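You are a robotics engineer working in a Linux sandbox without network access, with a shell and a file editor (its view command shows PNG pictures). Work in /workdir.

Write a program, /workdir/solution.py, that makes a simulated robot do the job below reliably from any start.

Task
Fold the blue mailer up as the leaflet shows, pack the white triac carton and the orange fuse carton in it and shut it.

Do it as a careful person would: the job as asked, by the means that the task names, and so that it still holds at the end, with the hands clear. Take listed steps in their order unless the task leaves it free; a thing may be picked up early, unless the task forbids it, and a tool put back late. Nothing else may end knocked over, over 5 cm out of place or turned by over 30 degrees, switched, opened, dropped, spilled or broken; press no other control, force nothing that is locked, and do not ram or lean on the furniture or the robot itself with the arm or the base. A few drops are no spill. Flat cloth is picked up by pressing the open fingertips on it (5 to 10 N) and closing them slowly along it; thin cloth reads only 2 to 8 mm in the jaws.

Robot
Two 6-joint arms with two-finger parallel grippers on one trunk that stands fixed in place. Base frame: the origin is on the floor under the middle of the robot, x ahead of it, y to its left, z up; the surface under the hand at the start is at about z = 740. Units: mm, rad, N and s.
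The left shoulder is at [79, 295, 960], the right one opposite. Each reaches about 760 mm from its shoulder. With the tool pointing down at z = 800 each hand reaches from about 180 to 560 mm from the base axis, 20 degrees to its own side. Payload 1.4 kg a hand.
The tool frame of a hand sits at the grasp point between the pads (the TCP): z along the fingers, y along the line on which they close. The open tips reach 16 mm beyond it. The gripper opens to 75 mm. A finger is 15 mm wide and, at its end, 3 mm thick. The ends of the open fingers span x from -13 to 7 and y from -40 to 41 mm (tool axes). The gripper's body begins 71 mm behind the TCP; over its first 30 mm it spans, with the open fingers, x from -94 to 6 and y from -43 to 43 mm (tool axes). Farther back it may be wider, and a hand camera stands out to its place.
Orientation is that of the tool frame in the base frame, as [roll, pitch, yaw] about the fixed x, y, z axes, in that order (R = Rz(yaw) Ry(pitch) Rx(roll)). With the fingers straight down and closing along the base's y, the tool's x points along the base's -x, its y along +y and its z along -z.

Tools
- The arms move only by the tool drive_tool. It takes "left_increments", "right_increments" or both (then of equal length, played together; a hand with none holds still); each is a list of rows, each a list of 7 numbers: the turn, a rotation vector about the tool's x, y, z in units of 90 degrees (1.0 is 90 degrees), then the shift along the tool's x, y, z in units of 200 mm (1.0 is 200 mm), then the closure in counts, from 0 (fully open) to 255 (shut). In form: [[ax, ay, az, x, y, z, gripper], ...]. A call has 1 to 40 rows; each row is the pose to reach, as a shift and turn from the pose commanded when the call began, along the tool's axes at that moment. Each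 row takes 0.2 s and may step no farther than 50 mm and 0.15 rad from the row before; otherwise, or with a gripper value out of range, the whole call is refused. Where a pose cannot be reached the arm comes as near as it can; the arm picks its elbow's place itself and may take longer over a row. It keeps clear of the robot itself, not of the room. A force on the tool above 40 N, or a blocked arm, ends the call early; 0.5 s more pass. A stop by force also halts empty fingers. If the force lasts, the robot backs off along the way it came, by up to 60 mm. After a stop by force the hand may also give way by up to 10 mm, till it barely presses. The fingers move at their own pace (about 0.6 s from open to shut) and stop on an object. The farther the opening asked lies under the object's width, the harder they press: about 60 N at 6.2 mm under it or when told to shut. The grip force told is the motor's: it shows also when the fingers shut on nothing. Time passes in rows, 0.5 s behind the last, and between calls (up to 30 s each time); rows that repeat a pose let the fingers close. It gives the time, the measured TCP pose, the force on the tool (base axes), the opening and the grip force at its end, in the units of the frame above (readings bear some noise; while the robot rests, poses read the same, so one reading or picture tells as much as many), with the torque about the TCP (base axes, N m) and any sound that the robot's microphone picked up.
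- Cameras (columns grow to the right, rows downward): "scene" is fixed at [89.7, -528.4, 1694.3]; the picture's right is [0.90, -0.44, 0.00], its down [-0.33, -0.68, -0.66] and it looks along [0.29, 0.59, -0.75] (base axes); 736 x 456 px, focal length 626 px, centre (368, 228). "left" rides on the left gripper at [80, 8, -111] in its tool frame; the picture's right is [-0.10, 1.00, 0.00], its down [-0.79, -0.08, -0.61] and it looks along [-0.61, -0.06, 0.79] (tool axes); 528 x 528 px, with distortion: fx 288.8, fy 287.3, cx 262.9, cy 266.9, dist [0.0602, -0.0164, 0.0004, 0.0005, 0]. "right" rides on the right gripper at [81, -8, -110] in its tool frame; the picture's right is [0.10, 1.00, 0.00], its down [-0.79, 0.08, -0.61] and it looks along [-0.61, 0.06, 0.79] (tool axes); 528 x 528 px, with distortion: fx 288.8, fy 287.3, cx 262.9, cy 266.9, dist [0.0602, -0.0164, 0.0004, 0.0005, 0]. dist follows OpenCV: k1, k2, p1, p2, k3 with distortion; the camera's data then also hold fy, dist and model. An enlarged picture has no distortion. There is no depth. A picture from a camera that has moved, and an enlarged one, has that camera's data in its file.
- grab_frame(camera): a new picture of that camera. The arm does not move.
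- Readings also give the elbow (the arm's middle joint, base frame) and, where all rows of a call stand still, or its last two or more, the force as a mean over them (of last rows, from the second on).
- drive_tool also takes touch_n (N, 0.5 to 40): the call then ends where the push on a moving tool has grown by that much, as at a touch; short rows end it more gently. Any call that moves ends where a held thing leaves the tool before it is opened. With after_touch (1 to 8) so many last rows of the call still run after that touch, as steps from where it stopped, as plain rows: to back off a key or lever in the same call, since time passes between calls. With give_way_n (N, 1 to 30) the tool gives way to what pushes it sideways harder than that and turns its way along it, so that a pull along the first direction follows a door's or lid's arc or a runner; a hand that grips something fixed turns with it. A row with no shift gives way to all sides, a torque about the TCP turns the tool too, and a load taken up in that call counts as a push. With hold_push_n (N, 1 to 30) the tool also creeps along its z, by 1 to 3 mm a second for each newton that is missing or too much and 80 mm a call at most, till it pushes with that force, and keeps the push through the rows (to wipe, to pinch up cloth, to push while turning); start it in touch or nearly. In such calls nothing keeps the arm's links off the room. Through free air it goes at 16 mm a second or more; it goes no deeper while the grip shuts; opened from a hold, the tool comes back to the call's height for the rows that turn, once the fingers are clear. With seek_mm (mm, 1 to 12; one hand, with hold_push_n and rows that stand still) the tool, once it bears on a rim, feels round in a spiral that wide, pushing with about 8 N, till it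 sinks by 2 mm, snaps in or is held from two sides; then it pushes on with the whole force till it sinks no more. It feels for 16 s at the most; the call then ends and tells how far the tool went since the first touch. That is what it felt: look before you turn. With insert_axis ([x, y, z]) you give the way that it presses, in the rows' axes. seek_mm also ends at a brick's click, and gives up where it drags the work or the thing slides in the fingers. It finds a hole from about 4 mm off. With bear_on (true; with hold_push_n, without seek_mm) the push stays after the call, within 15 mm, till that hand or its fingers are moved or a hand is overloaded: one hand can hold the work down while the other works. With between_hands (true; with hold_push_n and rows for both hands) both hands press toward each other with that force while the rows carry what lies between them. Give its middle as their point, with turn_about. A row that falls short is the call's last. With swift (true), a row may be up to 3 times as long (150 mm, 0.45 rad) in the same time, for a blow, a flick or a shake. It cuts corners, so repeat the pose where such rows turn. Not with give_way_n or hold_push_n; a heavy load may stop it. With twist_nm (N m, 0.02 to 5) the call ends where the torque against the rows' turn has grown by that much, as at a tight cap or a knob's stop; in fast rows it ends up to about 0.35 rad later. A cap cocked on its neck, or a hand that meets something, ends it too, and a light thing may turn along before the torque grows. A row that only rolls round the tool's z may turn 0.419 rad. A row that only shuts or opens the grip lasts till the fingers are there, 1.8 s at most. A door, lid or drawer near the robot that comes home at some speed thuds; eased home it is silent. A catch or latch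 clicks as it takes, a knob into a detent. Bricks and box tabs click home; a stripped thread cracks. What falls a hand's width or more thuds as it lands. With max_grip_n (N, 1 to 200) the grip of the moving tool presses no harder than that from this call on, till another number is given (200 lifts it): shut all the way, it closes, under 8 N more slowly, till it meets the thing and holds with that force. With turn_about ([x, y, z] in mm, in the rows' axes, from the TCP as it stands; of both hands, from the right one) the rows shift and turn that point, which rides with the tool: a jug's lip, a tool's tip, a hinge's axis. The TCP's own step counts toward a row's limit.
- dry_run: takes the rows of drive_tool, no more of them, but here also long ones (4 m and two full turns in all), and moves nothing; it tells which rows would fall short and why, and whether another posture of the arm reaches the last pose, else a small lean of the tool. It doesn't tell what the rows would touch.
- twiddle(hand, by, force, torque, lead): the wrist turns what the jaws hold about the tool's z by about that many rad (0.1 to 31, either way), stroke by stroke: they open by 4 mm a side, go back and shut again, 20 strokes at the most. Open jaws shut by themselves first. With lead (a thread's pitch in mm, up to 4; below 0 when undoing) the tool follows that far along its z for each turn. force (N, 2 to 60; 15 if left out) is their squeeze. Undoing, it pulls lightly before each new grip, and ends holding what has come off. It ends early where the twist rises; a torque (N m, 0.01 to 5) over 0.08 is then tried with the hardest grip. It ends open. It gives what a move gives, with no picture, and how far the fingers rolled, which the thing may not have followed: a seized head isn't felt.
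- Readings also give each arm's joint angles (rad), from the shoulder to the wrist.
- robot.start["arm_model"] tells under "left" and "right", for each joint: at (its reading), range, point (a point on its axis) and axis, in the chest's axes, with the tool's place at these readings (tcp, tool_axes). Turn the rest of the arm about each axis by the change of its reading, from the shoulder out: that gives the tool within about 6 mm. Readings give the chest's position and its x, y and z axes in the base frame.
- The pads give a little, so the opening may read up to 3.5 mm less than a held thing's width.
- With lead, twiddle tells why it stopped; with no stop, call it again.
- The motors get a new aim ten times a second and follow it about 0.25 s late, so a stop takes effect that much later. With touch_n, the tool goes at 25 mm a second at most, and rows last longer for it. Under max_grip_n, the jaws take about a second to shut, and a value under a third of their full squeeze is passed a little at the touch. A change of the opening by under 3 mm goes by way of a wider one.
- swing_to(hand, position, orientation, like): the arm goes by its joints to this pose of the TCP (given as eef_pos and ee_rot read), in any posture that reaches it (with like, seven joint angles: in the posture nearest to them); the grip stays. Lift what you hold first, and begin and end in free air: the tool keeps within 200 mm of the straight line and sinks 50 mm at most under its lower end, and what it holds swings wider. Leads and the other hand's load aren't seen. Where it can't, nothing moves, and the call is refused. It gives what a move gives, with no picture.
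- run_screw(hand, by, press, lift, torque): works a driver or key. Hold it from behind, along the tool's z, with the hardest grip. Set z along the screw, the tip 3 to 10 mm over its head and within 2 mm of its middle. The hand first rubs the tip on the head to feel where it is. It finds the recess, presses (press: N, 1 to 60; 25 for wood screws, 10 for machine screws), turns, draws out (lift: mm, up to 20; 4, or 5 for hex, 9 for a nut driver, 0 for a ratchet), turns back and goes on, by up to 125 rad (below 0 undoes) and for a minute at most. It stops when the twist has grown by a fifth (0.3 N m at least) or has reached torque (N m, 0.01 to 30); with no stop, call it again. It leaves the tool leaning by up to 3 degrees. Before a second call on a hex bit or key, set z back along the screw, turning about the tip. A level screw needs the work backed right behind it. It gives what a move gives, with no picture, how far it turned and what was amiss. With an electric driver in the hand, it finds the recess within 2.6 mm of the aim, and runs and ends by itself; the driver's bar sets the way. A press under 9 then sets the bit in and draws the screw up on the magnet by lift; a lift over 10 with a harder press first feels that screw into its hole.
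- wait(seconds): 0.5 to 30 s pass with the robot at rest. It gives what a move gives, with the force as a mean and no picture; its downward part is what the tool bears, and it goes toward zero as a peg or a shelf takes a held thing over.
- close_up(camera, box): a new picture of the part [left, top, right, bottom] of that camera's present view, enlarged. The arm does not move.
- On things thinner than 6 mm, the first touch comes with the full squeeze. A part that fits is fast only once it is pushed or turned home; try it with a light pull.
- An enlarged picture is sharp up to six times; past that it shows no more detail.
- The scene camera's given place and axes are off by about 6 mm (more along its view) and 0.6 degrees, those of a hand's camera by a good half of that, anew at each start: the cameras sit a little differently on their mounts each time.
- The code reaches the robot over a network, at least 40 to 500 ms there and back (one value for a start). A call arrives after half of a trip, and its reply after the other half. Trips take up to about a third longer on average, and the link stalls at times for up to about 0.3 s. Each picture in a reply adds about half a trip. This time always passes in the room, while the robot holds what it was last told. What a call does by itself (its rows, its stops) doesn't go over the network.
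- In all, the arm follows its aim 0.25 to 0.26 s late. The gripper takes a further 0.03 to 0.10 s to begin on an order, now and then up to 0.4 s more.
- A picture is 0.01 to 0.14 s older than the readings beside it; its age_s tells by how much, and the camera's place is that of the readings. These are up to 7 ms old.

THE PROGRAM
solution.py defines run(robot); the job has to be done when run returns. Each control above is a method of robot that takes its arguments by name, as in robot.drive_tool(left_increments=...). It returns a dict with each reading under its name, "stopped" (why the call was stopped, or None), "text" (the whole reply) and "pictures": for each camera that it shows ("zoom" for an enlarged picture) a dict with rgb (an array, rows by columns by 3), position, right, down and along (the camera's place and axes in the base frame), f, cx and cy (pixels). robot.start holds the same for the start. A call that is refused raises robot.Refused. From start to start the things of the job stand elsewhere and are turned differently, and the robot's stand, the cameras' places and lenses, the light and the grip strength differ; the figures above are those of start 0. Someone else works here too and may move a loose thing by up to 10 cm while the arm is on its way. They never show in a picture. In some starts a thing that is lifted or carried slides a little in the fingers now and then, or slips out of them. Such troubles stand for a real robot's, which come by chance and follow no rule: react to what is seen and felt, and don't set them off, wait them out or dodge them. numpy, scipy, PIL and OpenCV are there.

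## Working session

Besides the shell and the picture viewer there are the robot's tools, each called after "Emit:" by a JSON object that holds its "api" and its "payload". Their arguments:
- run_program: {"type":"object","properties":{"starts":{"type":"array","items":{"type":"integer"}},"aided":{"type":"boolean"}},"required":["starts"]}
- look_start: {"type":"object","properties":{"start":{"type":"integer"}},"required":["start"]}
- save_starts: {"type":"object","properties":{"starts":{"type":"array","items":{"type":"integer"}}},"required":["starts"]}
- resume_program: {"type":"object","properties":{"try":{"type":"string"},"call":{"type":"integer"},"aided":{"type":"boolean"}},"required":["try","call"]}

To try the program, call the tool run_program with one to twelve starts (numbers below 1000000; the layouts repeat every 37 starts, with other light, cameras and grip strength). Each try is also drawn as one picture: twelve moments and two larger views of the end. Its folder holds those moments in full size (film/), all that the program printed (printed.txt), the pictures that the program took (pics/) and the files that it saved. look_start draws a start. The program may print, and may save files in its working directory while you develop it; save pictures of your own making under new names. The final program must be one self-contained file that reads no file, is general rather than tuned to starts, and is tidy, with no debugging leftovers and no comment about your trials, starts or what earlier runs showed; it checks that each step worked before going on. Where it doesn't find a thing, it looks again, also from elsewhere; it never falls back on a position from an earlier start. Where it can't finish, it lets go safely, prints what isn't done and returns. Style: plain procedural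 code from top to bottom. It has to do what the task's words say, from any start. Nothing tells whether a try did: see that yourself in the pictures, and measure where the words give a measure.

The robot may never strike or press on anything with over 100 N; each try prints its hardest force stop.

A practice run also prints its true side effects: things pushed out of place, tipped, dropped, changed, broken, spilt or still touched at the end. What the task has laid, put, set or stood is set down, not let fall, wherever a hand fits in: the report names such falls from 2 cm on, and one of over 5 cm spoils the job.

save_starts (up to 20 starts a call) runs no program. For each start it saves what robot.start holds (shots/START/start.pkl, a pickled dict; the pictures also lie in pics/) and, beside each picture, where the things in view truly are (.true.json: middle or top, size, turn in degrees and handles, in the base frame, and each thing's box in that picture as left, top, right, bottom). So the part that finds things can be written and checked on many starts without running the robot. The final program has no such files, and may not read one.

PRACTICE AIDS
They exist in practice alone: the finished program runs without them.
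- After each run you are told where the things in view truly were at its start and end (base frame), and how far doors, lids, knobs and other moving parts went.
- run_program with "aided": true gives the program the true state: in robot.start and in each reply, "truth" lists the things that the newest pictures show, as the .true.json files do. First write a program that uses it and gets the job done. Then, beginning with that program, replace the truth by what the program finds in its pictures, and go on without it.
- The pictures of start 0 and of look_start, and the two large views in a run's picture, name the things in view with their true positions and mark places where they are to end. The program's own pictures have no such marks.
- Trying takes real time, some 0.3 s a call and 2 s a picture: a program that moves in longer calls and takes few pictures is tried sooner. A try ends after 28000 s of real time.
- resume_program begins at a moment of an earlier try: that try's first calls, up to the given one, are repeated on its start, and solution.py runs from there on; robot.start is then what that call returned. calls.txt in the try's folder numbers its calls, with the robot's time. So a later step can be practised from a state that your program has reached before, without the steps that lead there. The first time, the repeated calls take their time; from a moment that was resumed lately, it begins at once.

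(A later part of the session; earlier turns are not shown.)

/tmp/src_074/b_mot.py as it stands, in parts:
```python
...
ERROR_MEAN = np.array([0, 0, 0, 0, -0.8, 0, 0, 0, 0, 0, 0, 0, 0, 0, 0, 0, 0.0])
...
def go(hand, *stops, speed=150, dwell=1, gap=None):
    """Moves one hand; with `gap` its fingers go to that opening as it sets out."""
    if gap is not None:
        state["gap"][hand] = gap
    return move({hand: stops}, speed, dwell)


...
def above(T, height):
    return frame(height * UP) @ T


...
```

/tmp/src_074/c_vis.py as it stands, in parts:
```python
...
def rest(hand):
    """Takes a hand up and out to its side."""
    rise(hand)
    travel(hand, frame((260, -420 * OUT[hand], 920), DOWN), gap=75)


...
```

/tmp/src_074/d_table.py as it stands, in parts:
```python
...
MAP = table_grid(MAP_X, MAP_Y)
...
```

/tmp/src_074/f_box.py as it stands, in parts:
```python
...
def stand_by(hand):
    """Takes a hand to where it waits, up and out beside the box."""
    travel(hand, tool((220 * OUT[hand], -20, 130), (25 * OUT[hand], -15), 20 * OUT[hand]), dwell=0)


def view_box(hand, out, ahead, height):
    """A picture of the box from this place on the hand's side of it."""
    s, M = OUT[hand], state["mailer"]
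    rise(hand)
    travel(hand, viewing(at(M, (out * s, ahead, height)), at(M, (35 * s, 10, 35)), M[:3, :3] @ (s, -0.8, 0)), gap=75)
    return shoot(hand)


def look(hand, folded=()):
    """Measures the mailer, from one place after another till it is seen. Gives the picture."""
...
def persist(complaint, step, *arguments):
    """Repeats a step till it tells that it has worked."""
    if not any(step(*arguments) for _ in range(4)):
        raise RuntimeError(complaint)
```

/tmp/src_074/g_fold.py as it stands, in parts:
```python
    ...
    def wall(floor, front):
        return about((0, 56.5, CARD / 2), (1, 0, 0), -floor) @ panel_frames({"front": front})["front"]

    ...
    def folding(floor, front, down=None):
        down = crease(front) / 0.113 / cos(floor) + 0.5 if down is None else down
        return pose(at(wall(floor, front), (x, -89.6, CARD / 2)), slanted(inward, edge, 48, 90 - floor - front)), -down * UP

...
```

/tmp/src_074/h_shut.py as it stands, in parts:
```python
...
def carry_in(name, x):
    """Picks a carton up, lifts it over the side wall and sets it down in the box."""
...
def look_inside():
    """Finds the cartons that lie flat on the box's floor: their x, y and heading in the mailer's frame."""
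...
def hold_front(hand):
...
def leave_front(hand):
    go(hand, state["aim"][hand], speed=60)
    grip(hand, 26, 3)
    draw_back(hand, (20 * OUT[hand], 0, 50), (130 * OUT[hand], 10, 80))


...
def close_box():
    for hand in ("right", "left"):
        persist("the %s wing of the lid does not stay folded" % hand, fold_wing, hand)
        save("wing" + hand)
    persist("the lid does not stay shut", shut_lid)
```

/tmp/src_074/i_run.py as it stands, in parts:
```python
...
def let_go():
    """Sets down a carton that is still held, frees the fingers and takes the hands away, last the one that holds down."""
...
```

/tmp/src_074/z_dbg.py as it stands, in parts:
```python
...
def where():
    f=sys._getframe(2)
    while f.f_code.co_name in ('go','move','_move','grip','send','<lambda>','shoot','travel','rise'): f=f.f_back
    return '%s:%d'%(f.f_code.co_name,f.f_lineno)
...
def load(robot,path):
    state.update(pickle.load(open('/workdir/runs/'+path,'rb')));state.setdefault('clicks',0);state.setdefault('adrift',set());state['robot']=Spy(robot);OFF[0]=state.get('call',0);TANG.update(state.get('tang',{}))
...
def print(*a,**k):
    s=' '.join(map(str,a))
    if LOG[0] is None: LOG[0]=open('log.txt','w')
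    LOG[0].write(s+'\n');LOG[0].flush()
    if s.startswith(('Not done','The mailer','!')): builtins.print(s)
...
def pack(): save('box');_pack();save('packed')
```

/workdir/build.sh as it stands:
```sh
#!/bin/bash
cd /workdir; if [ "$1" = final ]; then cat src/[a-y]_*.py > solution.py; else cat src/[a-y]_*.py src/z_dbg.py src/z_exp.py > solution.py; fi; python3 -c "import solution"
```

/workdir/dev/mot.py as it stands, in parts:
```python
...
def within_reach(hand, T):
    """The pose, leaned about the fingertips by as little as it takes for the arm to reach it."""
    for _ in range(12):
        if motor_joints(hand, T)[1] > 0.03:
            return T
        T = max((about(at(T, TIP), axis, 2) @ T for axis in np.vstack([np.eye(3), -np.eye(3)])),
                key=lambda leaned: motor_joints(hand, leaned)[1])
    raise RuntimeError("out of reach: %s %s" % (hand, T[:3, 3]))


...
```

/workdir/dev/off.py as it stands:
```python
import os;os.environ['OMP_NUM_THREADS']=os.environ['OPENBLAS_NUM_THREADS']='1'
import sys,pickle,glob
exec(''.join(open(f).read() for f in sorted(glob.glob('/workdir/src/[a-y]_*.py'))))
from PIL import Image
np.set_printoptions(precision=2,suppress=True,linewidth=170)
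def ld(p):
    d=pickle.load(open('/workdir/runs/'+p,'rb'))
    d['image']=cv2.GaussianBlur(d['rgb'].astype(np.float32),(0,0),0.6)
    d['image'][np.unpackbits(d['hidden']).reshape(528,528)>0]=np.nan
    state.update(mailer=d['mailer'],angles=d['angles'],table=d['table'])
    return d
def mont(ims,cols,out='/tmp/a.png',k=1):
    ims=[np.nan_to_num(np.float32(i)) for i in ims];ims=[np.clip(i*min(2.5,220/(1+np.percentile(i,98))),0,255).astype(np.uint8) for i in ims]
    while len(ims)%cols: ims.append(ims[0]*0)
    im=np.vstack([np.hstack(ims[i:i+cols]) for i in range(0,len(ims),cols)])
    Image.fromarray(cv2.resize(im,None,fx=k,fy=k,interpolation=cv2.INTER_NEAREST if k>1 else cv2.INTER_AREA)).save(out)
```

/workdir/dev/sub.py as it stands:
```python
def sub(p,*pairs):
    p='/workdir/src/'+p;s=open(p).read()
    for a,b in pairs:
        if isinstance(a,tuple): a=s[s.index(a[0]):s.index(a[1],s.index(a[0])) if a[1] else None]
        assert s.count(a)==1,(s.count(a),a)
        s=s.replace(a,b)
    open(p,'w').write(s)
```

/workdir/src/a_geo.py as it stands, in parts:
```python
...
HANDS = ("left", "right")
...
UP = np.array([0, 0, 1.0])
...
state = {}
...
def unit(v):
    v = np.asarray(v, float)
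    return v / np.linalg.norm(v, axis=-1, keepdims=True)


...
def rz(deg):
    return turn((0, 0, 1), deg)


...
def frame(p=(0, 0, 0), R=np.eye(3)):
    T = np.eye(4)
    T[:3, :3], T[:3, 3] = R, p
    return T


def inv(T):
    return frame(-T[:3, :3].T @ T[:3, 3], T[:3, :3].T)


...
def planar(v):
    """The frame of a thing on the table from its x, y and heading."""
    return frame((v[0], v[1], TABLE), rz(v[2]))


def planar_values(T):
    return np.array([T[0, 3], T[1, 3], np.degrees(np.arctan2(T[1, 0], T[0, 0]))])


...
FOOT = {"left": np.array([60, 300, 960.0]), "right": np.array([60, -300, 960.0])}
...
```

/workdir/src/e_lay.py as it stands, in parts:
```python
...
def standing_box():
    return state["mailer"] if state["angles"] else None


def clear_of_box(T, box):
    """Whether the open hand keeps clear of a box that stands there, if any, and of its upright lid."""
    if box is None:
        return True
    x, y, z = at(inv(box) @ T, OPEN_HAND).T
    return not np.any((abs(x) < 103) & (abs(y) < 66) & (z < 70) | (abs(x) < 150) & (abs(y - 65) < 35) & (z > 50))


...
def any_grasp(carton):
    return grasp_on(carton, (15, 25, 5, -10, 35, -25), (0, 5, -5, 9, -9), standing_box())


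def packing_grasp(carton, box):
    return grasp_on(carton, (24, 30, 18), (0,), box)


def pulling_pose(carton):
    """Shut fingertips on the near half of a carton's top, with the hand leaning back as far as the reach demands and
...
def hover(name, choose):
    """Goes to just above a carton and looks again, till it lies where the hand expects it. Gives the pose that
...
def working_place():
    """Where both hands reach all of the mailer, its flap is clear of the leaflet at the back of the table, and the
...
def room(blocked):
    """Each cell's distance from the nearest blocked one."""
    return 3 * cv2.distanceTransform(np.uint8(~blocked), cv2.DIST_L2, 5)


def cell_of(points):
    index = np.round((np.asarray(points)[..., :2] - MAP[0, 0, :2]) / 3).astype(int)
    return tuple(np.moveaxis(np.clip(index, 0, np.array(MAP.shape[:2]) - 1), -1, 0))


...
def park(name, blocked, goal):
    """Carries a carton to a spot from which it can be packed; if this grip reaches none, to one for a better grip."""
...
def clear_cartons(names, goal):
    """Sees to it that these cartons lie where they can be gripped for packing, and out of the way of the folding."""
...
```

```bash
cd /workdir; cat > dev/drift.py <<'E'
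exec(open('dev/off.py').read())
for d in sys.argv[1:]:
    out=[]
    for tag in ('box','packed','wingleft'):
        try: s=pickle.load(open(d+'/state_%s.pkl'%tag,'rb'))
        except Exception: continue
        state['table']=s['table'];g=working_place();out.append(np.round(planar_values(inv(g)@s['mailer'])))
    print(d,state.get('table'),planar_values(g),*out)
E
python3 dev/drift.py runs/073_start* runs/074_start*
```

```text
runs/073_start37 (np.int64(252), np.int64(430)) [396. 119. -88.] [ 1. 10. -2.] [ 2.  8. -1.] [ 7. 10. -1.]
runs/073_start45 (np.int64(252), np.int64(430)) [396. 119. -88.]
runs/073_start51 (np.int64(246), np.int64(476)) [390. 121. -88.] [-3. -2. -1.] [-3. -5. -1.] [-1. -2. -1.]
runs/073_start53 (np.int64(238), np.int64(426)) [382. 123. -88.] [-8.  6. -1.] [-8.  3. -1.] [-4.  7. -1.]
runs/073_start75 (np.int64(246), np.int64(330)) [390. 122. -88.] [-2. 15.  2.] [-0. 12.  2.] [ 3. 15.  2.]
runs/073_start76 (np.int64(244), np.int64(332)) [388. 124. -88.] [-2.  7.  3.] [-1.  3.  3.] [1. 5. 3.]
runs/073_start80 (np.int64(238), np.int64(434)) [382. 123. -88.] [-3. -2. -1.] [-2. -5. -1.] [ 0. -3. -1.]
runs/073_start81 (np.int64(240), np.int64(426)) [384. 122. -88.] [ 2.  4. -0.] [ 3.  2. -0.] [2. 9. 1.]
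runs/073_start83 (np.int64(242), np.int64(378)) [386. 122. -88.] [-11.   1.  -1.] [-7. -2. -0.] [-4.  1. -0.]
runs/073_start84 (np.int64(296), np.int64(382)) [378. 124. -88.] [-7.  9.  2.] [-7.  7.  1.] [-2.  8.  1.]
runs/073_start85 (np.int64(352), np.int64(284)) [403. 113. -88.] [-6. -4.  3.] [-6. -7.  2.] [-3. -9.  2.]
runs/073_start93 (np.int64(236), np.int64(428)) [380. 123. -88.] [-1.  7.  0.] [ 0.  4. -0.] [ 6.  8. -2.]
runs/074_start45 (np.int64(198), np.int64(330)) [357. 129. -88.] [-4.  7. -2.] [-4.  3. -3.] [ 1.  7. -4.]
runs/074_start74 (np.int64(248), np.int64(432)) [392. 120. -88.] [-6.  3. -2.] [-3. -1. -2.] [ 1. -0. -3.]
runs/074_start77 (np.int64(236), np.int64(330)) [380. 123. -88.] [-3.  4.  2.] [-4.  3.  1.] [-1.  5.  1.]
runs/074_start78 (np.int64(354), np.int64(334)) [405. 126. -88.] [-10.  -2.   1.] [-10.  -4.   1.] [-9. -6.  1.]
runs/074_start79 (np.int64(252), np.int64(486)) [396. 119. -88.] [-4. -2. -1.] [-4. -5. -2.] [-1. -7. -2.]
runs/074_start81 (np.int64(238), np.int64(426)) [382. 123. -88.] [-5. -4.  1.] [-3. -5.  2.] [-1. -3.  2.]
runs/074_start82 (np.int64(198), np.int64(330)) [357. 129. -88.] [1. 8. 1.] [2. 6. 1.] [5. 7. 1.]
runs/074_start86 (np.int64(260), np.int64(424)) [359. 129. -88.] [ 1. 13.  1.] [ 1. 13.  3.] [ 4. 16.  3.]
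runs/074_start87 (np.int64(254), np.int64(382)) [398. 119. -88.] [-9. -2.  0.] [-13.  -4.   3.] [-11.  -1.   2.]
runs/074_start88 (np.int64(244), np.int64(474)) [388. 121. -88.] [-1.  3. -1.] [-2. -0. -1.] [ 1.  0. -1.]
runs/074_start89 (np.int64(294), np.int64(330)) [378. 124. -88.] [1. 7. 1.] [6. 4. 1.] [10.  5.  2.]
runs/074_start90 (np.int64(242), np.int64(434)) [386. 122. -88.] [-13.  16.   2.] [-189.   -4.  -20.]
```

```bash
cd /workdir; grep -n "def pull_closer" -A 18 src/e_lay.py; grep -n "def clear_cartons" -A 28 src/e_lay.py; grep -n "def look_inside" -A 32 src/h_shut.py
```

```text
221:def pull_closer(name, space):
222-    """Slides a carton that is too far off to be gripped toward the arm, with the fingertips on its top."""
223-    T = hover(name, pulling_pose)
224-    if T is None:
225-        return
226-    start, spots = state["cartons"][name][:3, 3], MAP[::3, ::3].reshape(-1, 3)
227-    reach = np.linalg.norm(spots[:, :2] - FOOT["right"][:2], axis=1)
228-    tightest = space[cell_of(np.linspace(start, spots, 20)[4:])].min(0)
229-    cost = 0.3 * np.linalg.norm(spots - start, axis=1) + np.maximum(reach - 505, 0) - 6 * np.minimum(tightest, 40)
230-    spot = spots[np.where(reach < np.linalg.norm(start[:2] - FOOT["right"][:2]) - 30, cost, np.inf).argmin()]
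231-    U, press = frame(spot - start) @ T, -4 * UP
232-    pull = press + 1.2 * state["mailer"][:3, :3].T @ unit(spot - start)
233-    go("right", above(T, 12), gap=0, dwell=3)
234-    go("right", (T, press), (T, pull), (U, pull), (U, press), speed=50)
235-    go("right", above(U, 30))
236-
237-
238-def clear_cartons(names, goal):
239-    """Sees to it that these cartons lie where they can be gripped for packing, and out of the way of the folding."""
238:def clear_cartons(names, goal):
239-    """Sees to it that these cartons lie where they can be gripped for packing, and out of the way of the folding."""
240-    swept, hindering = needed_for_folding(goal)
241-
242-    def is_amiss(name, choosy):
243-        T = state["cartons"][name]
244-        if state["angles"]:
245-            return packing_grasp(T, goal) is None
246-        return (on_carton(name, at(inv(T), MAP[swept]), 6 * choosy).any()
247-                or choosy and (hindering[cell_of(T[:3, 3])] or packing_grasp(T, goal) is None))
248-
249-    moved = []
250-    while len(moved) < 12:
251-        bare, cartons = bare_table(survey(names)), {name: state["cartons"][name] for name in names}
252-        covers = {name: on_carton(name, at(inv(T), MAP), 8) for name, T in cartons.items()}
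253-        amiss = [name for name in names if is_amiss(name, moved.count(name) < 4)]
254-        if not amiss:
255-            return
256-        name = min(amiss, key=lambda name: cartons[name][0, 3])
257-        moved.append(name)
258-        blocked = (~bare | np.any(list(covers.values()), axis=0)) & ~on_carton(name, at(inv(cartons[name]), MAP), 16)
259-        if any_grasp(cartons[name]) is None:
260-            pull_closer(name, room(blocked))
261-        else:
262-            park(name, blocked, goal)
263-    raise RuntimeError("the cartons could not be put where they can be gripped")
264-
265-
266-def beside_ear(hand, place, clear=0, height=0):
38:def look_inside():
39-    """Finds the cartons that lie flat on the box's floor: their x, y and heading in the mailer's frame."""
40-    grid = table_grid(np.arange(-80, 69), np.arange(-37, 51), CARD + CARTON_HEIGHT - TABLE).swapaxes(0, 1)
41-    pic = view_box("right", 150, -110, 260)
42-    colours, free = colours_at(pic, at(state["mailer"], grid)), np.ones(grid.shape[:2], np.uint8)
43-    bright = colours[..., 0] > 0.45 * np.nanpercentile(pic["image"][..., 0], 90)
44-    state["inside"] = {}
45-    for name, mask in (("orange", blueness(colours) < -0.25), ("white", bright)):
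46-        for contour in cv2.findContours(free * mask, cv2.RETR_EXTERNAL, cv2.CHAIN_APPROX_SIMPLE)[0]:
47-            outline = cv2.convexHull(contour)
48-            if cv2.contourArea(outline) > 2.6 * np.prod(CARTONS[name]):
49-                centre, _, angle = cv2.minAreaRect(outline)
50-                state["inside"][name] = (*(grid[0, 0, :2] + centre), (angle + 45) % 90 - 45)
51-                free = cv2.erode(cv2.fillConvexPoly(free, outline, 0), np.ones((7, 7), np.uint8))
52-    look("right")
53-
54-
55-def pack():
56-    rest("left")
57-    for _ in range(9):
58-        outside = [name for name in CARTONS if name not in state["inside"]]
59-        if not outside:
60-            return
61-        packed, (x, _, _) = next(iter(state["inside"].items()), (None, (32, 0, 0)))
62-        if abs(x) < 22:
63-            move_aside(packed)
64-        else:
65-            clear_cartons(outside[:1], state["mailer"])
66-            carry_in(outside[0], -np.copysign(35, x))
67-        look_inside()
68-    raise RuntimeError("the cartons could not be put in the box")
69-
70-
```

```bash
cd /workdir; python3 - <<'E'
exec(open('dev/sub.py').read())
sub('e_lay.py',
(('def pull_closer(name, space):','    go("right", above(T, 12), gap=0, dwell=3)'),
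'''def pull_closer(name, space):
    """Slides a carton that cannot be gripped where it lies to where it can, with the fingertips on its top."""
    T = hover(name, pulling_pose)
    if T is None:
        return
    carton, spots = state["cartons"][name], MAP[::3, ::3].reshape(-1, 3)
    shifts, reach = spots - carton[:3, 3], np.linalg.norm(spots[:, :2] - FOOT["right"][:2], axis=1)
    tightest, length = space[cell_of(np.linspace(carton[:3, 3], spots, 20)[4:])].min(0), np.linalg.norm(shifts, axis=1)
    useful = (length > 30) & (reach < max(np.linalg.norm(carton[:2, 3] - FOOT["right"][:2]) - 30, 505))
    cost = np.where(useful, 0.3 * length + np.maximum(reach - 505, 0) - 6 * np.minimum(tightest, 40), np.inf)
    cheap = shifts[np.argsort(cost)][:np.sum(cost < cost.min() + 30):3]
    shift = next((v for v in cheap if clear_of_box(frame(v) @ T, standing_box())
                  and any_grasp(frame(v) @ carton) is not None), cheap[0])
    U, press = frame(shift) @ T, -4 * UP
    pull = press + 1.2 * state["mailer"][:3, :3].T @ unit(shift)
'''),
('''    """Sees to it that these cartons lie where they can be gripped for packing, and out of the way of the folding."""
''','''    """Sees to it that these cartons lie where they can be gripped for packing, and out of the way of the folding.
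    Tells whether it had to move any."""
'''),
('''        if not amiss:
            return
''','''        if not amiss:
            return bool(moved)
'''))
sub('h_shut.py',
('''    pic = view_box("right", 150, -110, 260)
    colours, free''','''    pic = view_box("right", 150, -110, 260)
    stand_by("right")
    colours, free'''),
('''np.ones((7, 7), np.uint8))
    look("right")

''','''np.ones((7, 7), np.uint8))


def put_back():
    """Tells whether the box stands near its working place. If it doesn't, slides it there by its front wall."""
    goal = working_place()
    x, y, heading = planar_values(inv(goal) @ state["mailer"])
    if np.hypot(x, y) < 40 and abs(heading) < 10:
        return True
    hand = "right" if x > 0 else "left"
    if hold_front(hand):
        T = state["aim"][hand]
        go(hand, T, goal @ inv(state["mailer"]) @ T, speed=50, dwell=3)
        state["mailer"] = goal
    leave_front(hand)
    look(hand)
    rest(hand)
    return False

'''),
('''    for _ in range(9):
        outside''','''    for _ in range(12):
        outside'''),
('''        else:
            clear_cartons(outside[:1], state["mailer"])
            carry_in(outside[0], -np.copysign(35, x))
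        look_inside()
''','''        elif not clear_cartons(outside[:1], state["mailer"]):
            carry_in(outside[0], -np.copysign(35, x))
        look("right")
        persist("the box could not be brought back to its place", put_back)
        look_inside()
'''))
E
./build.sh
cat > dev/cover.py <<'E'
exec(open('dev/off.py').read())
from multiprocessing import Pool
state['error']={h:ERROR_MEAN.copy() for h in HANDS};state['angles']={'a':1};state['mailer']=planar((390,125,-88))
def one(p):
    s=''
    for h in (0,45,90,135):
        T=state['mailer']@frame((*p,0),rz(h))
        s+='P' if packing_grasp(T,state['mailer']) is not None else 'g' if any_grasp(T) is not None else 'u' if pulling_pose(T) is not None else '.'
    return s
xs=range(120,320,20);ys=range(240,-140,-20)
r=Pool(8).map(one,[(x,y) for y in ys for x in xs])
print('    ',*['%4d'%x for x in xs])
for k,y in enumerate(ys): print('%4d'%y,*r[k*len(xs):(k+1)*len(xs)])
E
time python3 dev/cover.py
```

```text
      120  140  160  180  200  220  240  260  280  300
 240 uuuu uuug uugg uugg uugg uugg ugPg ugPP ugPP ugPP
 220 uuug uuug uugg uuPP ugPP ugPP ugPP ugPP ggPP ggPP
 200 uuug guuP guPP guPP ggPP ggPP ggPP ggPP gPPP gPPP
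 180 guuP gugP guPP guPP guPP ggPP ggPP ggPP gPPP gPPP
 160 uuuu gugu guPg PuPP PgPP PgPP PgPP PPPP PPPP PPPP
 140 .... uugu guPu guPg PuPP PgPP PgPP PPPP PPPP PPPP
 120 .... uuuu uuuu gugg PggP PgPP PPPP PPPP PPPP PPPP
 100 .... .... uuuu gguu Pggg PPPP PPPP PPPP PPPP PPPP
  80 .... .... uuuu guuu Pggg PPPP PPPP PPPP PPPP PPPP
  60 .... .... uuuu guuu Pggg PPPP PPPP PPPP PPPP PPPP
  40 .... uuuu uuuu guuu PgPg PPPP PPPP PPPP PPPP PPPP
  20 uuuu uuuu uuuu gugg PPPP PPPP PPPP PPPP PPPP PPPP
   0 uuuu uuuu gugg gggP PPPP PPPP PPPP PPPP PPPP PPPP
 -20 guuu Puug PggP PPPP PPPP PPPP PPPP PPPP PPPP PPPP
 -40 Puug Pgug PPPP PPPP PPPP PPPP PPPP PPPP PPPP PPPP
 -60 PuuP PguP PPgP PPgP PPgP PPgP PPgP PPgP PPgP PPgP
 -80 PuuP PguP PPgP PPgP PPgP PPgP PPgP PPgP PPgP PPgP
-100 PuuP PPgP PPgP PPgP PPgP PPgP PPgP PPgP PPgP PggP
-120 PPug PPug PPgg PPgg PPgg PPgg PPgg PPgg PPgg PPgg
real	0m5.875s
user	0m11.116s
sys	0m0.087s
```

```bash
cd /workdir; cat > src/z_exp.py <<'E'
def run(robot):
    load(robot,'074_start90/state_packed.pkl')
    try:
        persist("put back", put_back); look_inside(); print('!', state['inside'])
        pack(); close_box(); print('The mailer ok')
    except RuntimeError as e: print('Not done', e)
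    let_go()
E
./build.sh
```

```text
(no output)
```

Emit:
{"api": "resume_program", "payload": {"try": "074_start90", "call": 531, "aided": true}}

```text
start 90: the program ran to its end; ended at 1142 s after 7 calls; force stops 1, the hardest at 40 N; side effects: none; picture: runs/075_start90/film.png
truly, at the start (base frame, mm): blue mailer middle [344.0, 189.0, 741.0], turned -91.0 degrees; white triac carton middle [406.0, -176.0, 749.0], turned -93.0 degrees; blue mailer inside top [348.0, 189.0, 743.0], turned -91.0 degrees; orange fuse carton middle [537.0, -52.0, 749.0], turned 33.0 degrees; scrap tray middle [335.0, -405.0, 751.0], turned -90.0 degrees; red thumb nut middle [503.0, -370.0, 790.0], turned -90.0 degrees; cartridge fuse middle [369.0, -580.0, 751.0], turned -90.0 degrees; cartridge fuse middle [413.0, -580.0, 751.0], turned -90.0 degrees; fuse rest middle [390.0, -580.0, 745.0], turned -90.0 degrees; finned cooler middle [503.0, -320.0, 780.0], turned -90.0 degrees; blue mailer front wall middle [258.0, 190.0, 741.0], turned to -0.0 degrees (shut 90.0, open 0.0); mainboard middle [495.0, -320.0, 760.0], turned -90.0 degrees; red thumb nut middle [503.0, -270.0, 790.0], turned -90.0 degrees; ring choke middle [365.0, -650.0, 746.0], turned -90.0 degrees; blue mailer right front ear middle [257.0, 75.0, 741.0], turned to -0.0 degrees (shut 90.0, open 0.0); ring choke middle [425.0, -650.0, 746.0], turned -90.0 degrees
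truly, at the end (base frame, mm): blue mailer middle [378.0, 313.0, 741.0], turned -106.0 degrees; white triac carton middle [405.0, 344.0, 752.0], turned 164.0 degrees; blue mailer inside top [382.0, 312.0, 743.0], turned -106.0 degrees; orange fuse carton middle [421.0, 101.0, 749.0], turned 4.0 degrees; scrap tray middle [335.0, -405.0, 751.0], turned -90.0 degrees; blue mailer left front ear middle [370.0, 409.0, 773.0], turned to 89.5 degrees (shut 90.0, open 0.0); blue mailer front wall middle [321.0, 329.0, 772.0], turned to 84.5 degrees (shut 90.0, open 0.0); blue mailer left wall top middle [403.0, 399.0, 803.0], turned to 81.0 degrees (shut 90.0, open 0.0); blue mailer left inner wall middle [402.0, 396.0, 774.0], turned to 98.2 degrees (shut 90.0, open 0.0); blue mailer left outer wall middle [404.0, 403.0, 772.0], turned to 89.6 degrees (shut 90.0, open 0.0); blue mailer left lid wing middle [471.0, 394.0, 858.0], turned to 0.1 degrees (shut 90.0, open 0.0); blue mailer tuck flap middle [449.0, 292.0, 938.0], turned to -0.0 degrees (shut 90.0, open 0.0); blue mailer lid middle [442.0, 294.0, 857.0], turned to 0.4 degrees (shut 90.0, open 0.0); blue mailer left back ear middle [436.0, 390.0, 773.0], turned to 89.5 degrees (shut 90.0, open 0.0); blue mailer right front ear middle [320.0, 236.0, 773.0], turned to 89.5 degrees (shut 90.0, open 0.0); blue mailer right wall top middle [353.0, 226.0, 803.0], turned to 80.7 degrees (shut 90.0, open 0.0)
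truly, parts that move: blue mailer front wall turns from 90 (shut) to 0 (open) degrees: -0 at the start, -0 to 145.1 on the way, 84.5 at the end; blue mailer right front ear turns from 90 (shut) to 0 (open) degrees: -0 at the start, -17.1 to 150.3 on the way, 89.5 at the end; blue mailer right outer wall turns from 90 (shut) to 0 (open) degrees: -0 at the start, -0 to 90.4 on the way, 89.6 at the end; blue mailer right back ear turns from 90 (shut) to 0 (open) degrees: 0 at the start, -25.7 to 152.1 on the way, 89.5 at the end; blue mailer back wall turns from 90 (shut) to 0 (open) degrees: -0 at the start, -0 to 147 on the way, 84.7 at the end; blue mailer right wall top turns from 90 (shut) to 0 (open) degrees: 0 at the start, -0.1 to 97.9 on the way, 80.7 at the end; blue mailer right lid wing turns from 90 (shut) to 0 (open) degrees: 0 at the start, -11.1 to 11.1 on the way, -1.2 at the end; blue mailer lid turns from 90 (shut) to 0 (open) degrees: -0 at the start, -4.8 to 7.6 on the way, 0.4 at the end
Not done the left hand cannot reach [358. 448. 854.]
```

```bash
cd /workdir; python3 - <<'E'
exec(open('dev/sub.py').read())
sub('h_shut.py',('hand = "right" if x > 0 else "left"','hand = "left" if x > 0 else "right"'))
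E
./build.sh
```

```text
(no output)
```

Emit:
{"api": "resume_program", "payload": {"try": "074_start90", "call": 531, "aided": true}}

```text
start 90: the program ran to its end; ended at 1326 s after 120 calls; force stops 0; side effects: none; picture: runs/076_start90/film.png
truly, at the start (base frame, mm): blue mailer middle [344.0, 189.0, 741.0], turned -91.0 degrees; white triac carton middle [406.0, -176.0, 749.0], turned -93.0 degrees; blue mailer inside top [348.0, 189.0, 743.0], turned -91.0 degrees; orange fuse carton middle [537.0, -52.0, 749.0], turned 33.0 degrees; scrap tray middle [335.0, -405.0, 751.0], turned -90.0 degrees; red thumb nut middle [503.0, -370.0, 790.0], turned -90.0 degrees; cartridge fuse middle [369.0, -580.0, 751.0], turned -90.0 degrees; cartridge fuse middle [413.0, -580.0, 751.0], turned -90.0 degrees; fuse rest middle [390.0, -580.0, 745.0], turned -90.0 degrees; finned cooler middle [503.0, -320.0, 780.0], turned -90.0 degrees; blue mailer front wall middle [258.0, 190.0, 741.0], turned to -0.0 degrees (shut 90.0, open 0.0); mainboard middle [495.0, -320.0, 760.0], turned -90.0 degrees; red thumb nut middle [503.0, -270.0, 790.0], turned -90.0 degrees; ring choke middle [365.0, -650.0, 746.0], turned -90.0 degrees; blue mailer right front ear middle [257.0, 75.0, 741.0], turned to -0.0 degrees (shut 90.0, open 0.0); ring choke middle [425.0, -650.0, 746.0], turned -90.0 degrees
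truly, at the end (base frame, mm): blue mailer middle [394.0, 125.0, 741.0], turned -86.0 degrees; white triac carton middle [409.0, 163.0, 752.0], turned -177.0 degrees; blue mailer inside top [398.0, 125.0, 743.0], turned -86.0 degrees; orange fuse carton middle [444.0, 11.0, 749.0], turned 4.0 degrees; scrap tray middle [335.0, -405.0, 751.0], turned -90.0 degrees; cartridge fuse middle [369.0, -580.0, 751.0], turned -90.0 degrees; scorched processor middle [335.0, -225.0, 757.0], turned -90.0 degrees; red thumb nut middle [503.0, -370.0, 790.0], turned -90.0 degrees; chip stand middle [335.0, -225.0, 747.0], turned -90.0 degrees; fuse rest middle [390.0, -580.0, 745.0], turned -90.0 degrees; cartridge fuse middle [413.0, -580.0, 751.0], turned -90.0 degrees; blue mailer left wall top middle [389.0, 215.0, 803.0], turned to 81.1 degrees (shut 90.0, open 0.0); blue mailer left front ear middle [355.0, 213.0, 772.0], turned to 89.5 degrees (shut 90.0, open 0.0); finned cooler middle [503.0, -320.0, 780.0], turned -90.0 degrees; blue mailer left lid wing middle [455.0, 234.0, 858.0], turned to 0.1 degrees (shut 90.0, open 0.0); blue mailer left outer wall middle [388.0, 218.0, 772.0], turned to 89.6 degrees (shut 90.0, open 0.0)
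truly, parts that move: blue mailer front wall turns from 90 (shut) to 0 (open) degrees: -0 at the start, -0 to 86.6 on the way, 86.6 at the end; blue mailer right front ear turns from 90 (shut) to 0 (open) degrees: -0 at the start, -0 to 89.5 on the way, 89.5 at the end; blue mailer right lid wing turns from 90 (shut) to 0 (open) degrees: -1.2 at the start, -1.2 to -1.2 on the way, -1.2 at the end; blue mailer right wall top turns from 90 (shut) to 0 (open) degrees: 80.7 at the start, 80.7 to 80.7 on the way, 80.7 at the end; blue mailer right outer wall turns from 90 (shut) to 0 (open) degrees: 89.6 at the start, 89.6 to 89.6 on the way, 89.6 at the end; blue mailer right inner wall turns from 90 (shut) to 0 (open) degrees: 98.6 at the start, 98.6 to 98.6 on the way, 98.6 at the end; blue mailer right back ear turns from 90 (shut) to 0 (open) degrees: 89.5 at the start, 89.5 to 89.5 on the way, 89.5 at the end; blue mailer left front ear turns from 90 (shut) to 0 (open) degrees: 89.5 at the start, 89.5 to 89.5 on the way, 89.5 at the end
! {'white': (np.float64(-36.0), np.float64(13.5), 0.0)}
Not done the cartons could not be put where they can be gripped
```

```bash
cd /workdir; python3 - <<'E'
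exec(open('dev/sub.py').read())
sub('h_shut.py',
(('def put_back():','def pack():'),
'''def slide_box(goal):
    """Slides the standing box to this place by its front wall."""
    if hold_front("right"):
        T = state["aim"]["right"]
        go("right", T, goal @ inv(state["mailer"]) @ T, speed=50, dwell=3)
        state["mailer"] = goal
    leave_front("right")
    look("right")


def put_back():
    """Tells whether the box stands near its working place. If it doesn't, slides it there."""
    x, y, heading = planar_values(inv(working_place()) @ state["mailer"])
    if np.hypot(x, y) < 40 and abs(heading) < 10:
        return True
    slide_box(working_place())
    return False


'''))
sub('e_lay.py',
('''        if any_grasp(cartons[name]) is None:
            pull_closer(name, room(blocked))
        else:
            park(name, blocked, goal)
''','''        if any_grasp(cartons[name]) is not None:
            park(name, blocked, goal)
        elif pulling_pose(cartons[name]) is not None:
            pull_closer(name, room(blocked))
        elif state["angles"]:
            slide_box(goal @ frame((-90, 0, 0)))
'''))
E
./build.sh
```

```text
(no output)
```

Emit:
{"api": "resume_program", "payload": {"try": "074_start90", "call": 531, "aided": true}}

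```text
start 90: the program ran to its end; ended at 1543 s after 221 calls; force stops 1, the hardest at 40 N; side effects: none; picture: runs/077_start90/film.png
truly, at the start (base frame, mm): blue mailer middle [344.0, 189.0, 741.0], turned -91.0 degrees; white triac carton middle [406.0, -176.0, 749.0], turned -93.0 degrees; blue mailer inside top [348.0, 189.0, 743.0], turned -91.0 degrees; orange fuse carton middle [537.0, -52.0, 749.0], turned 33.0 degrees; scrap tray middle [335.0, -405.0, 751.0], turned -90.0 degrees; red thumb nut middle [503.0, -370.0, 790.0], turned -90.0 degrees; cartridge fuse middle [369.0, -580.0, 751.0], turned -90.0 degrees; cartridge fuse middle [413.0, -580.0, 751.0], turned -90.0 degrees; fuse rest middle [390.0, -580.0, 745.0], turned -90.0 degrees; finned cooler middle [503.0, -320.0, 780.0], turned -90.0 degrees; blue mailer front wall middle [258.0, 190.0, 741.0], turned to -0.0 degrees (shut 90.0, open 0.0); mainboard middle [495.0, -320.0, 760.0], turned -90.0 degrees; red thumb nut middle [503.0, -270.0, 790.0], turned -90.0 degrees; ring choke middle [365.0, -650.0, 746.0], turned -90.0 degrees; blue mailer right front ear middle [257.0, 75.0, 741.0], turned to -0.0 degrees (shut 90.0, open 0.0); ring choke middle [425.0, -650.0, 746.0], turned -90.0 degrees
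truly, at the end (base frame, mm): blue mailer middle [397.0, 124.0, 741.0], turned -86.0 degrees; scrap tray middle [335.0, -405.0, 751.0], turned -90.0 degrees; cartridge fuse middle [369.0, -580.0, 751.0], turned -90.0 degrees; scorched processor middle [335.0, -225.0, 757.0], turned -90.0 degrees; red thumb nut middle [503.0, -370.0, 790.0], turned -90.0 degrees; chip stand middle [335.0, -225.0, 747.0], turned -90.0 degrees; fuse rest middle [390.0, -580.0, 745.0], turned -90.0 degrees; cartridge fuse middle [413.0, -580.0, 751.0], turned -90.0 degrees; blue mailer left wall top middle [390.0, 214.0, 803.0], turned to 81.1 degrees (shut 90.0, open 0.0); blue mailer left front ear middle [357.0, 212.0, 772.0], turned to 89.5 degrees (shut 90.0, open 0.0); finned cooler middle [503.0, -320.0, 780.0], turned -90.0 degrees; blue mailer left outer wall middle [390.0, 218.0, 772.0], turned to 89.6 degrees (shut 90.0, open 0.0); processor middle [503.0, -320.0, 764.0], turned -90.0 degrees; blue mailer left inner wall middle [391.0, 210.0, 774.0], turned to 98.1 degrees (shut 90.0, open 0.0); blue mailer left lid wing middle [391.0, 206.0, 778.0], turned to 91.2 degrees (shut 90.0, open 0.0); mainboard middle [495.0, -320.0, 760.0], turned -90.0 degrees
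truly, parts that move: blue mailer front wall turns from 90 (shut) to 0 (open) degrees: -0 at the start, -0 to 87.8 on the way, 87 at the end; blue mailer right front ear turns from 90 (shut) to 0 (open) degrees: -0 at the start, -0 to 90 on the way, 89.5 at the end; blue mailer right lid wing turns from 90 (shut) to 0 (open) degrees: -1.2 at the start, -1.2 to 161.4 on the way, 91.5 at the end; blue mailer right wall top turns from 90 (shut) to 0 (open) degrees: 80.7 at the start, 80.7 to 81.1 on the way, 81.1 at the end; blue mailer right outer wall turns from 90 (shut) to 0 (open) degrees: 89.6 at the start, 89.6 to 90.4 on the way, 89.6 at the end; blue mailer right inner wall turns from 90 (shut) to 0 (open) degrees: 98.6 at the start, 98.1 to 98.6 on the way, 98.1 at the end; blue mailer right back ear turns from 90 (shut) to 0 (open) degrees: 89.5 at the start, 89.5 to 90 on the way, 89.5 at the end; blue mailer left front ear turns from 90 (shut) to 0 (open) degrees: 89.5 at the start, 89.5 to 89.5 on the way, 89.5 at the end
! {'white': (np.float64(-35.5), np.float64(13.5), 0.0)}
The mailer ok
```

```bash
cd /workdir; grep -vE "^(look_at|rest|stand_by|view_box)" runs/077_start90/log.txt | cut -c1-190 | head -75; grep NOTE runs/077_start90/log.txt; tail -22 runs/077_start90/log.txt | cut -c1-170 | head -12
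```

```text
hold_front:1821 #532 r [119 -58 100] off [2 0 0] F [0 0 0] g26.0/0 blue[378, 313, 741, -106, 0] back=85 front=84 LfrontE=90 Linner=98 Ltop=81 RbackE=90 RfrontE=90 Rinner=99 Router=90 Rtop=81
hold_front:1822 #533 r [ 48 -59  82] off [ 1 -1  2] F [-1  0 -1] g26.0/0 Louter=90
hold_front:1823 #534 r [ 28 -57  31] off [1 1 2] F [0 0 0] g26.0/0 LbackE=90
hold_front:1824 #535 r [ 26 -58  33] off [-1  0  3] F [ 0  0 -1] g2.4/53 blue[380, 311, 742, -107, 0] front=86 white[408, 342, 752, 162, 0]
hold_front:1825 #536 r [ 29 -62  27] off [ 2 -4 -3] F [  0   0 -10] g2.4/53 
slide_box:1785 #537 r [219  23  31] off [-2 -1  1] F [2 0 1] g2.4/53 blue[395, 124, 742, -87, 0] orange[443, 10, 749, 3, 0] white[410, 163, 752, -177, 0]
leave_front:1830 #538 r [ 25 -58  31] off [-2  0  1] F [ 2 -1  1] g2.4/53 
leave_front:1831 #539 r [ 27 -58  30] off [0 0 0] F [0 0 1] g26.4/0 
draw_back:1404 #540 r [158 -48 109] off [ 1  0 -1] F [0 0 0] g26.4/0 
  MEASURE #543 r True moved [ 2.5 -1.5  0.1] {} err [-2.1  2.3 -0.1]
! {'white': (np.float64(-35.5), np.float64(13.5), 0.0)}
SAVED box call 547 t 1162.5
hold_front:1821 #557 r [119 -58 100] off [2 0 0] F [-1  0 -1] g26.4/0 
hold_front:1822 #558 r [ 49 -60  80] off [ 2 -2  0] F [-1  0 -1] g26.4/0 
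hold_front:1823 #559 r [ 30 -59  30] off [ 3 -1  0] F [-1  0  0] g26.4/0 
hold_front:1824 #560 r [ 27 -58  31] off [0 0 1] F [0 0 0] g2.0/53 blue[398, 125, 742, -87, 0] white[413, 164, 753, -178, 0]
hold_front:1825 #561 r [ 29 -62  26] off [ 2 -4 -3] F [ 1  0 -9] g2.0/53 
slide_box:1785 #562 r [-61 -57  30] off [2 1 0] F [0 0 0] g2.0/53 blue[395, 212, 742, -88, 0] white[410, 251, 752, -178, 0]
leave_front:1830 #563 r [ 29 -57  30] off [2 1 0] F [0 0 0] g2.0/53 
leave_front:1831 #564 r [ 29 -57  30] off [2 1 1] F [0 0 0] g26.2/0 
draw_back:1404 #565 r [158 -49 108] off [ 1 -1 -2] F [0 0 0] g26.2/0 
  MEASURE #568 r True moved [ 5.4 -1.6 -1.1] {} err [-1.4  3.  -0.2]
hover:980 #578 r [211  -1  61] off [2 0 0] F [0 0 0] g75.0/0 
take:1009 #580 r [210  32  14] off [2 0 0] F [ 0 -1  1] g75.0/0 
take:1011 #581 r [211  31   5] off [ 3 -1 -1] F [ 0 -1  1] g75.0/0 
take:1012 #582 r [211  31   4] off [ 3 -1 -2] F [ 0 -1  1] g43.5/26 orange[444, 5, 749, 4, 0]
pick_up:1024 #583 r [211  31  43] off [ 3 -1 -3] F [ 0 -1  2] g43.5/25 orange[444, 5, 787, 4, 0]
carry:1001 #584 r [318 115  43] off [ 2 -2 -3] F [0 0 1] g43.5/26 orange[531, -96, 788, 32, 0]
set_down:1034 #585 r [321 108   2] off [ 5 -9 -4] F [-1  2 -4] g43.5/25 orange[524, -98, 749, 32, 0]
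   NOTE #586 ['stopped in row 1 (right hand): the force on the tool passed its limit at 40 N (the readings are from after the stop); the commanded pose is now the me']
set_down:1035 #586 r [320 109   3] off [0 0 0] F [ 1 -2  3] g53.6/0 
set_down:1037 #587 r [321 107  29] off [ 0 -2 -4] F [0 0 1] g53.6/0 
  MEASURE #599 r True moved [ 0.3 -0.2  0.1] {} err [-1.2  3.3 -0.1]
hold_front:1821 #601 r [118 -59  99] off [ 1 -1 -1] F [1 0 1] g26.5/0 
hold_front:1822 #602 r [ 49 -59  78] off [ 2 -1 -2] F [0 0 0] g26.5/0 
hold_front:1823 #603 r [ 28 -58  30] off [1 0 0] F [0 0 1] g26.5/0 
hold_front:1824 #604 r [ 26 -58  31] off [-1  0  1] F [1 0 1] g2.2/53 blue[398, 213, 742, -88, 0] white[414, 251, 753, -178, 0]
hold_front:1825 #605 r [ 28 -61  26] off [ 1 -3 -4] F [ 1  0 -8] g2.0/52 
slide_box:1785 #606 r [114 -63  30] off [-1  1  0] F [1 0 1] g2.0/53 blue[395, 127, 742, -87, 0] white[410, 166, 753, -177, 0]
leave_front:1830 #607 r [ 26 -57  30] off [-1  1  0] F [1 0 1] g2.0/53 
leave_front:1831 #608 r [ 28 -58  29] off [ 1  0 -1] F [ 1 -1  1] g26.2/0 
draw_back:1404 #609 r [157 -48 109] off [ 0  0 -1] F [ 0  0 -1] g26.2/0 
  MEASURE #612 r True moved [3.2 0.6 0. ] {} err [-1.1  3.  -0.1]
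hover:980 #625 r [248  86  66] off [-1 -1  0] F [0 0 0] g74.8/0 
take:1009 #627 r [236 107  15] off [-1  0  1] F [0 0 0] g74.8/0 
take:1011 #628 r [237 105   5] off [ 0 -2 -1] F [0 0 0] g74.8/0 
take:1012 #629 r [236 105   4] off [-1 -2 -2] F [ 0 -1  1] g43.5/21 
pick_up:1024 #630 r [238 103  43] off [ 1 -4 -3] F [0 0 1] g43.5/21 orange[522, -97, 786, 31, 1]
carry:1001 #631 r [193 -18  47] off [ 3 -3 -3] F [0 0 1] g43.5/21 orange[400, -65, 791, 3, 5]
carry:1001 #632 r [143 -18  77] off [ 3 -3 -3] F [0 0 1] g43.5/20 orange[397, -15, 821, 3, 5]
carry:1001 #633 r [ 46 -19  78] off [ 2 -4 -2] F [0 0 0] g43.5/20 orange[391, 82, 822, 3, 5]
carry:1001 #634 r [37 -9 43] off [ 2 -2 -2] F [0 0 0] g43.5/21 orange[399, 92, 788, 3, 6]
carry:1001 #635 r [38 -5 35] off [ 3 -2 -3] F [0 0 0] g43.5/21 orange[404, 92, 779, 3, 6]
set_down:1034 #636 r [40 -7  9] off [ 5 -4 -1] F [ 0  1 -2] g43.5/21 orange[403, 88, 754, 3, 4]
set_down:1035 #637 r [40 -8  5] off [ 5 -5 -5] F [ 0  0 -1] g52.5/0 blue[394, 124, 741, -86, 0] orange[403, 86, 752, 4, 0] white[408, 163, 752, -176, 0]
set_down:1037 #638 r [36 -4 38] off [ 1 -1 -2] F [0 0 1] g52.5/0 
put_inside:1739 #639 r [ 31 -36 117] off [ 1 -1 -3] F [0 0 1] g52.5/0 
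put_inside:1740 #640 r [ 31 -36 119] off [ 1 -1 -1] F [0 0 0] g74.6/0 
  MEASURE #642 r True moved [-0.7 -3.6  1.1] {} err [-0.4  3.3  0. ]
SAVED packed call 646 t 1334.0
hold_front:1821 #648 l [-117  -60   98] off [ 0 -2 -2] F [0 0 0] g26.0/0 
hold_front:1822 #649 l [-46 -60  80] off [ 1 -2  0] F [0 0 0] g26.0/0 
hold_front:1823 #650 l [-27 -60  28] off [ 0 -2 -2] F [0 0 0] g26.0/0 
hold_front:1824 #651 l [-27 -60  28] off [ 0 -2 -2] F [-1  0  2] g2.2/53 
hold_front:1825 #652 l [-29 -60  26] off [-2 -2 -4] F [-1 -1 -7] g2.2/53 
pinch_and_turn:1870 #653 r [156  47 170] off [1 0 0] F [0 0 0] g39.6/0 
pinch_and_turn:1871 #654 r [142  61 155] off [ 1 -1 -1] F [0 0 0] g39.6/0 
pinch_and_turn:1872 #655 r [106  59 121] off [ 0 -1  0] F [0 0 0] g39.6/0 
pinch_and_turn:1873 #656 r [106  61 119] off [ 0  0 -1] F [ 1 -1  1] g2.0/52 lid=4
pinch_and_turn:1877 #657 r [104  51 121] off [0 1 0] F [0 0 0] g2.0/53 Rwing=27
pinch_and_turn:1877 #658 r [ 89  38 121] off [ 1  1 -1] F [ 0 -1  0] g2.0/53 Rwing=75
pinch_and_turn:1877 #659 r [101  45 121] off [ 1  1 -1] F [ 0 -1  1] g2.0/53 Rwing=42
pinch_and_turn:1879 #660 r [101  45 121] off [ 1  1 -1] F [0 0 0] g30.1/0 lid=1 Rwing=37
pinch_and_turn:1880 #661 r [131  19 166] off [0 2 1] F [0 0 0] g30.1/0 
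sweep:1900 #662 r [124  62 120] off [ 0 -1 -1] F [0 0 1] g20.1/0 
   NOTE #586 ['stopped in row 1 (right hand): the force on the tool passed its limit at 40 N (the readings are from after the stop); the commanded pose is now the me']
shut_lid:1974 #732 l [ 13 -33  82] off [-2  1 -1] F [ 0  1 -2] g36.7/2 lid=66
      est [ 71.  68.  82. 119.  37.   0.] [86.8 -5.7 59.4]
shut_lid:1984 #733 l [ 16 -45  90] off [2 7 3] F [-1 -3  1] g59.8/1 flap=102
shut_lid:1986 #734 l [ 17 -47  77] off [3 7 2] F [-1 -2 -1] g59.8/1 lid=76 flap=99
shut_lid:1986 #735 l [ 15 -51  61] off [ 1  5 -1] F [-2 -2  0] g59.8/0 lid=89 flap=90
shut_lid:1986 #736 l [ 13 -54  58] off [-1  2 -4] F [-2 -3 -4] g59.8/1 lid=91 flap=88
shut_lid:1988 #738 l [ 13 -57  68] off [-1 -1 -1] F [0 0 2] g59.7/0 
shut_lid:1989 #739 l [ 13 -56 129] off [-1  0  0] F [0 0 1] g59.7/0 
draw_back:1404 #740 r [167 -11 122] off [ 1 -1 -2] F [0 0 0] g0.0/38 
stand_by:1329 #741 r [221 -23 128] off [ 1 -3 -2] F [0 0 0] g0.0/38 
view_box:1336 #742 l [-103  -69  183] off [-1  0  0] F [0 0 0] g74.6/0 
  MEASURE #743 l True moved [-0.4 -0.4 -0.4] {'lid': 106} err [1.4 1.7 0.1]
```

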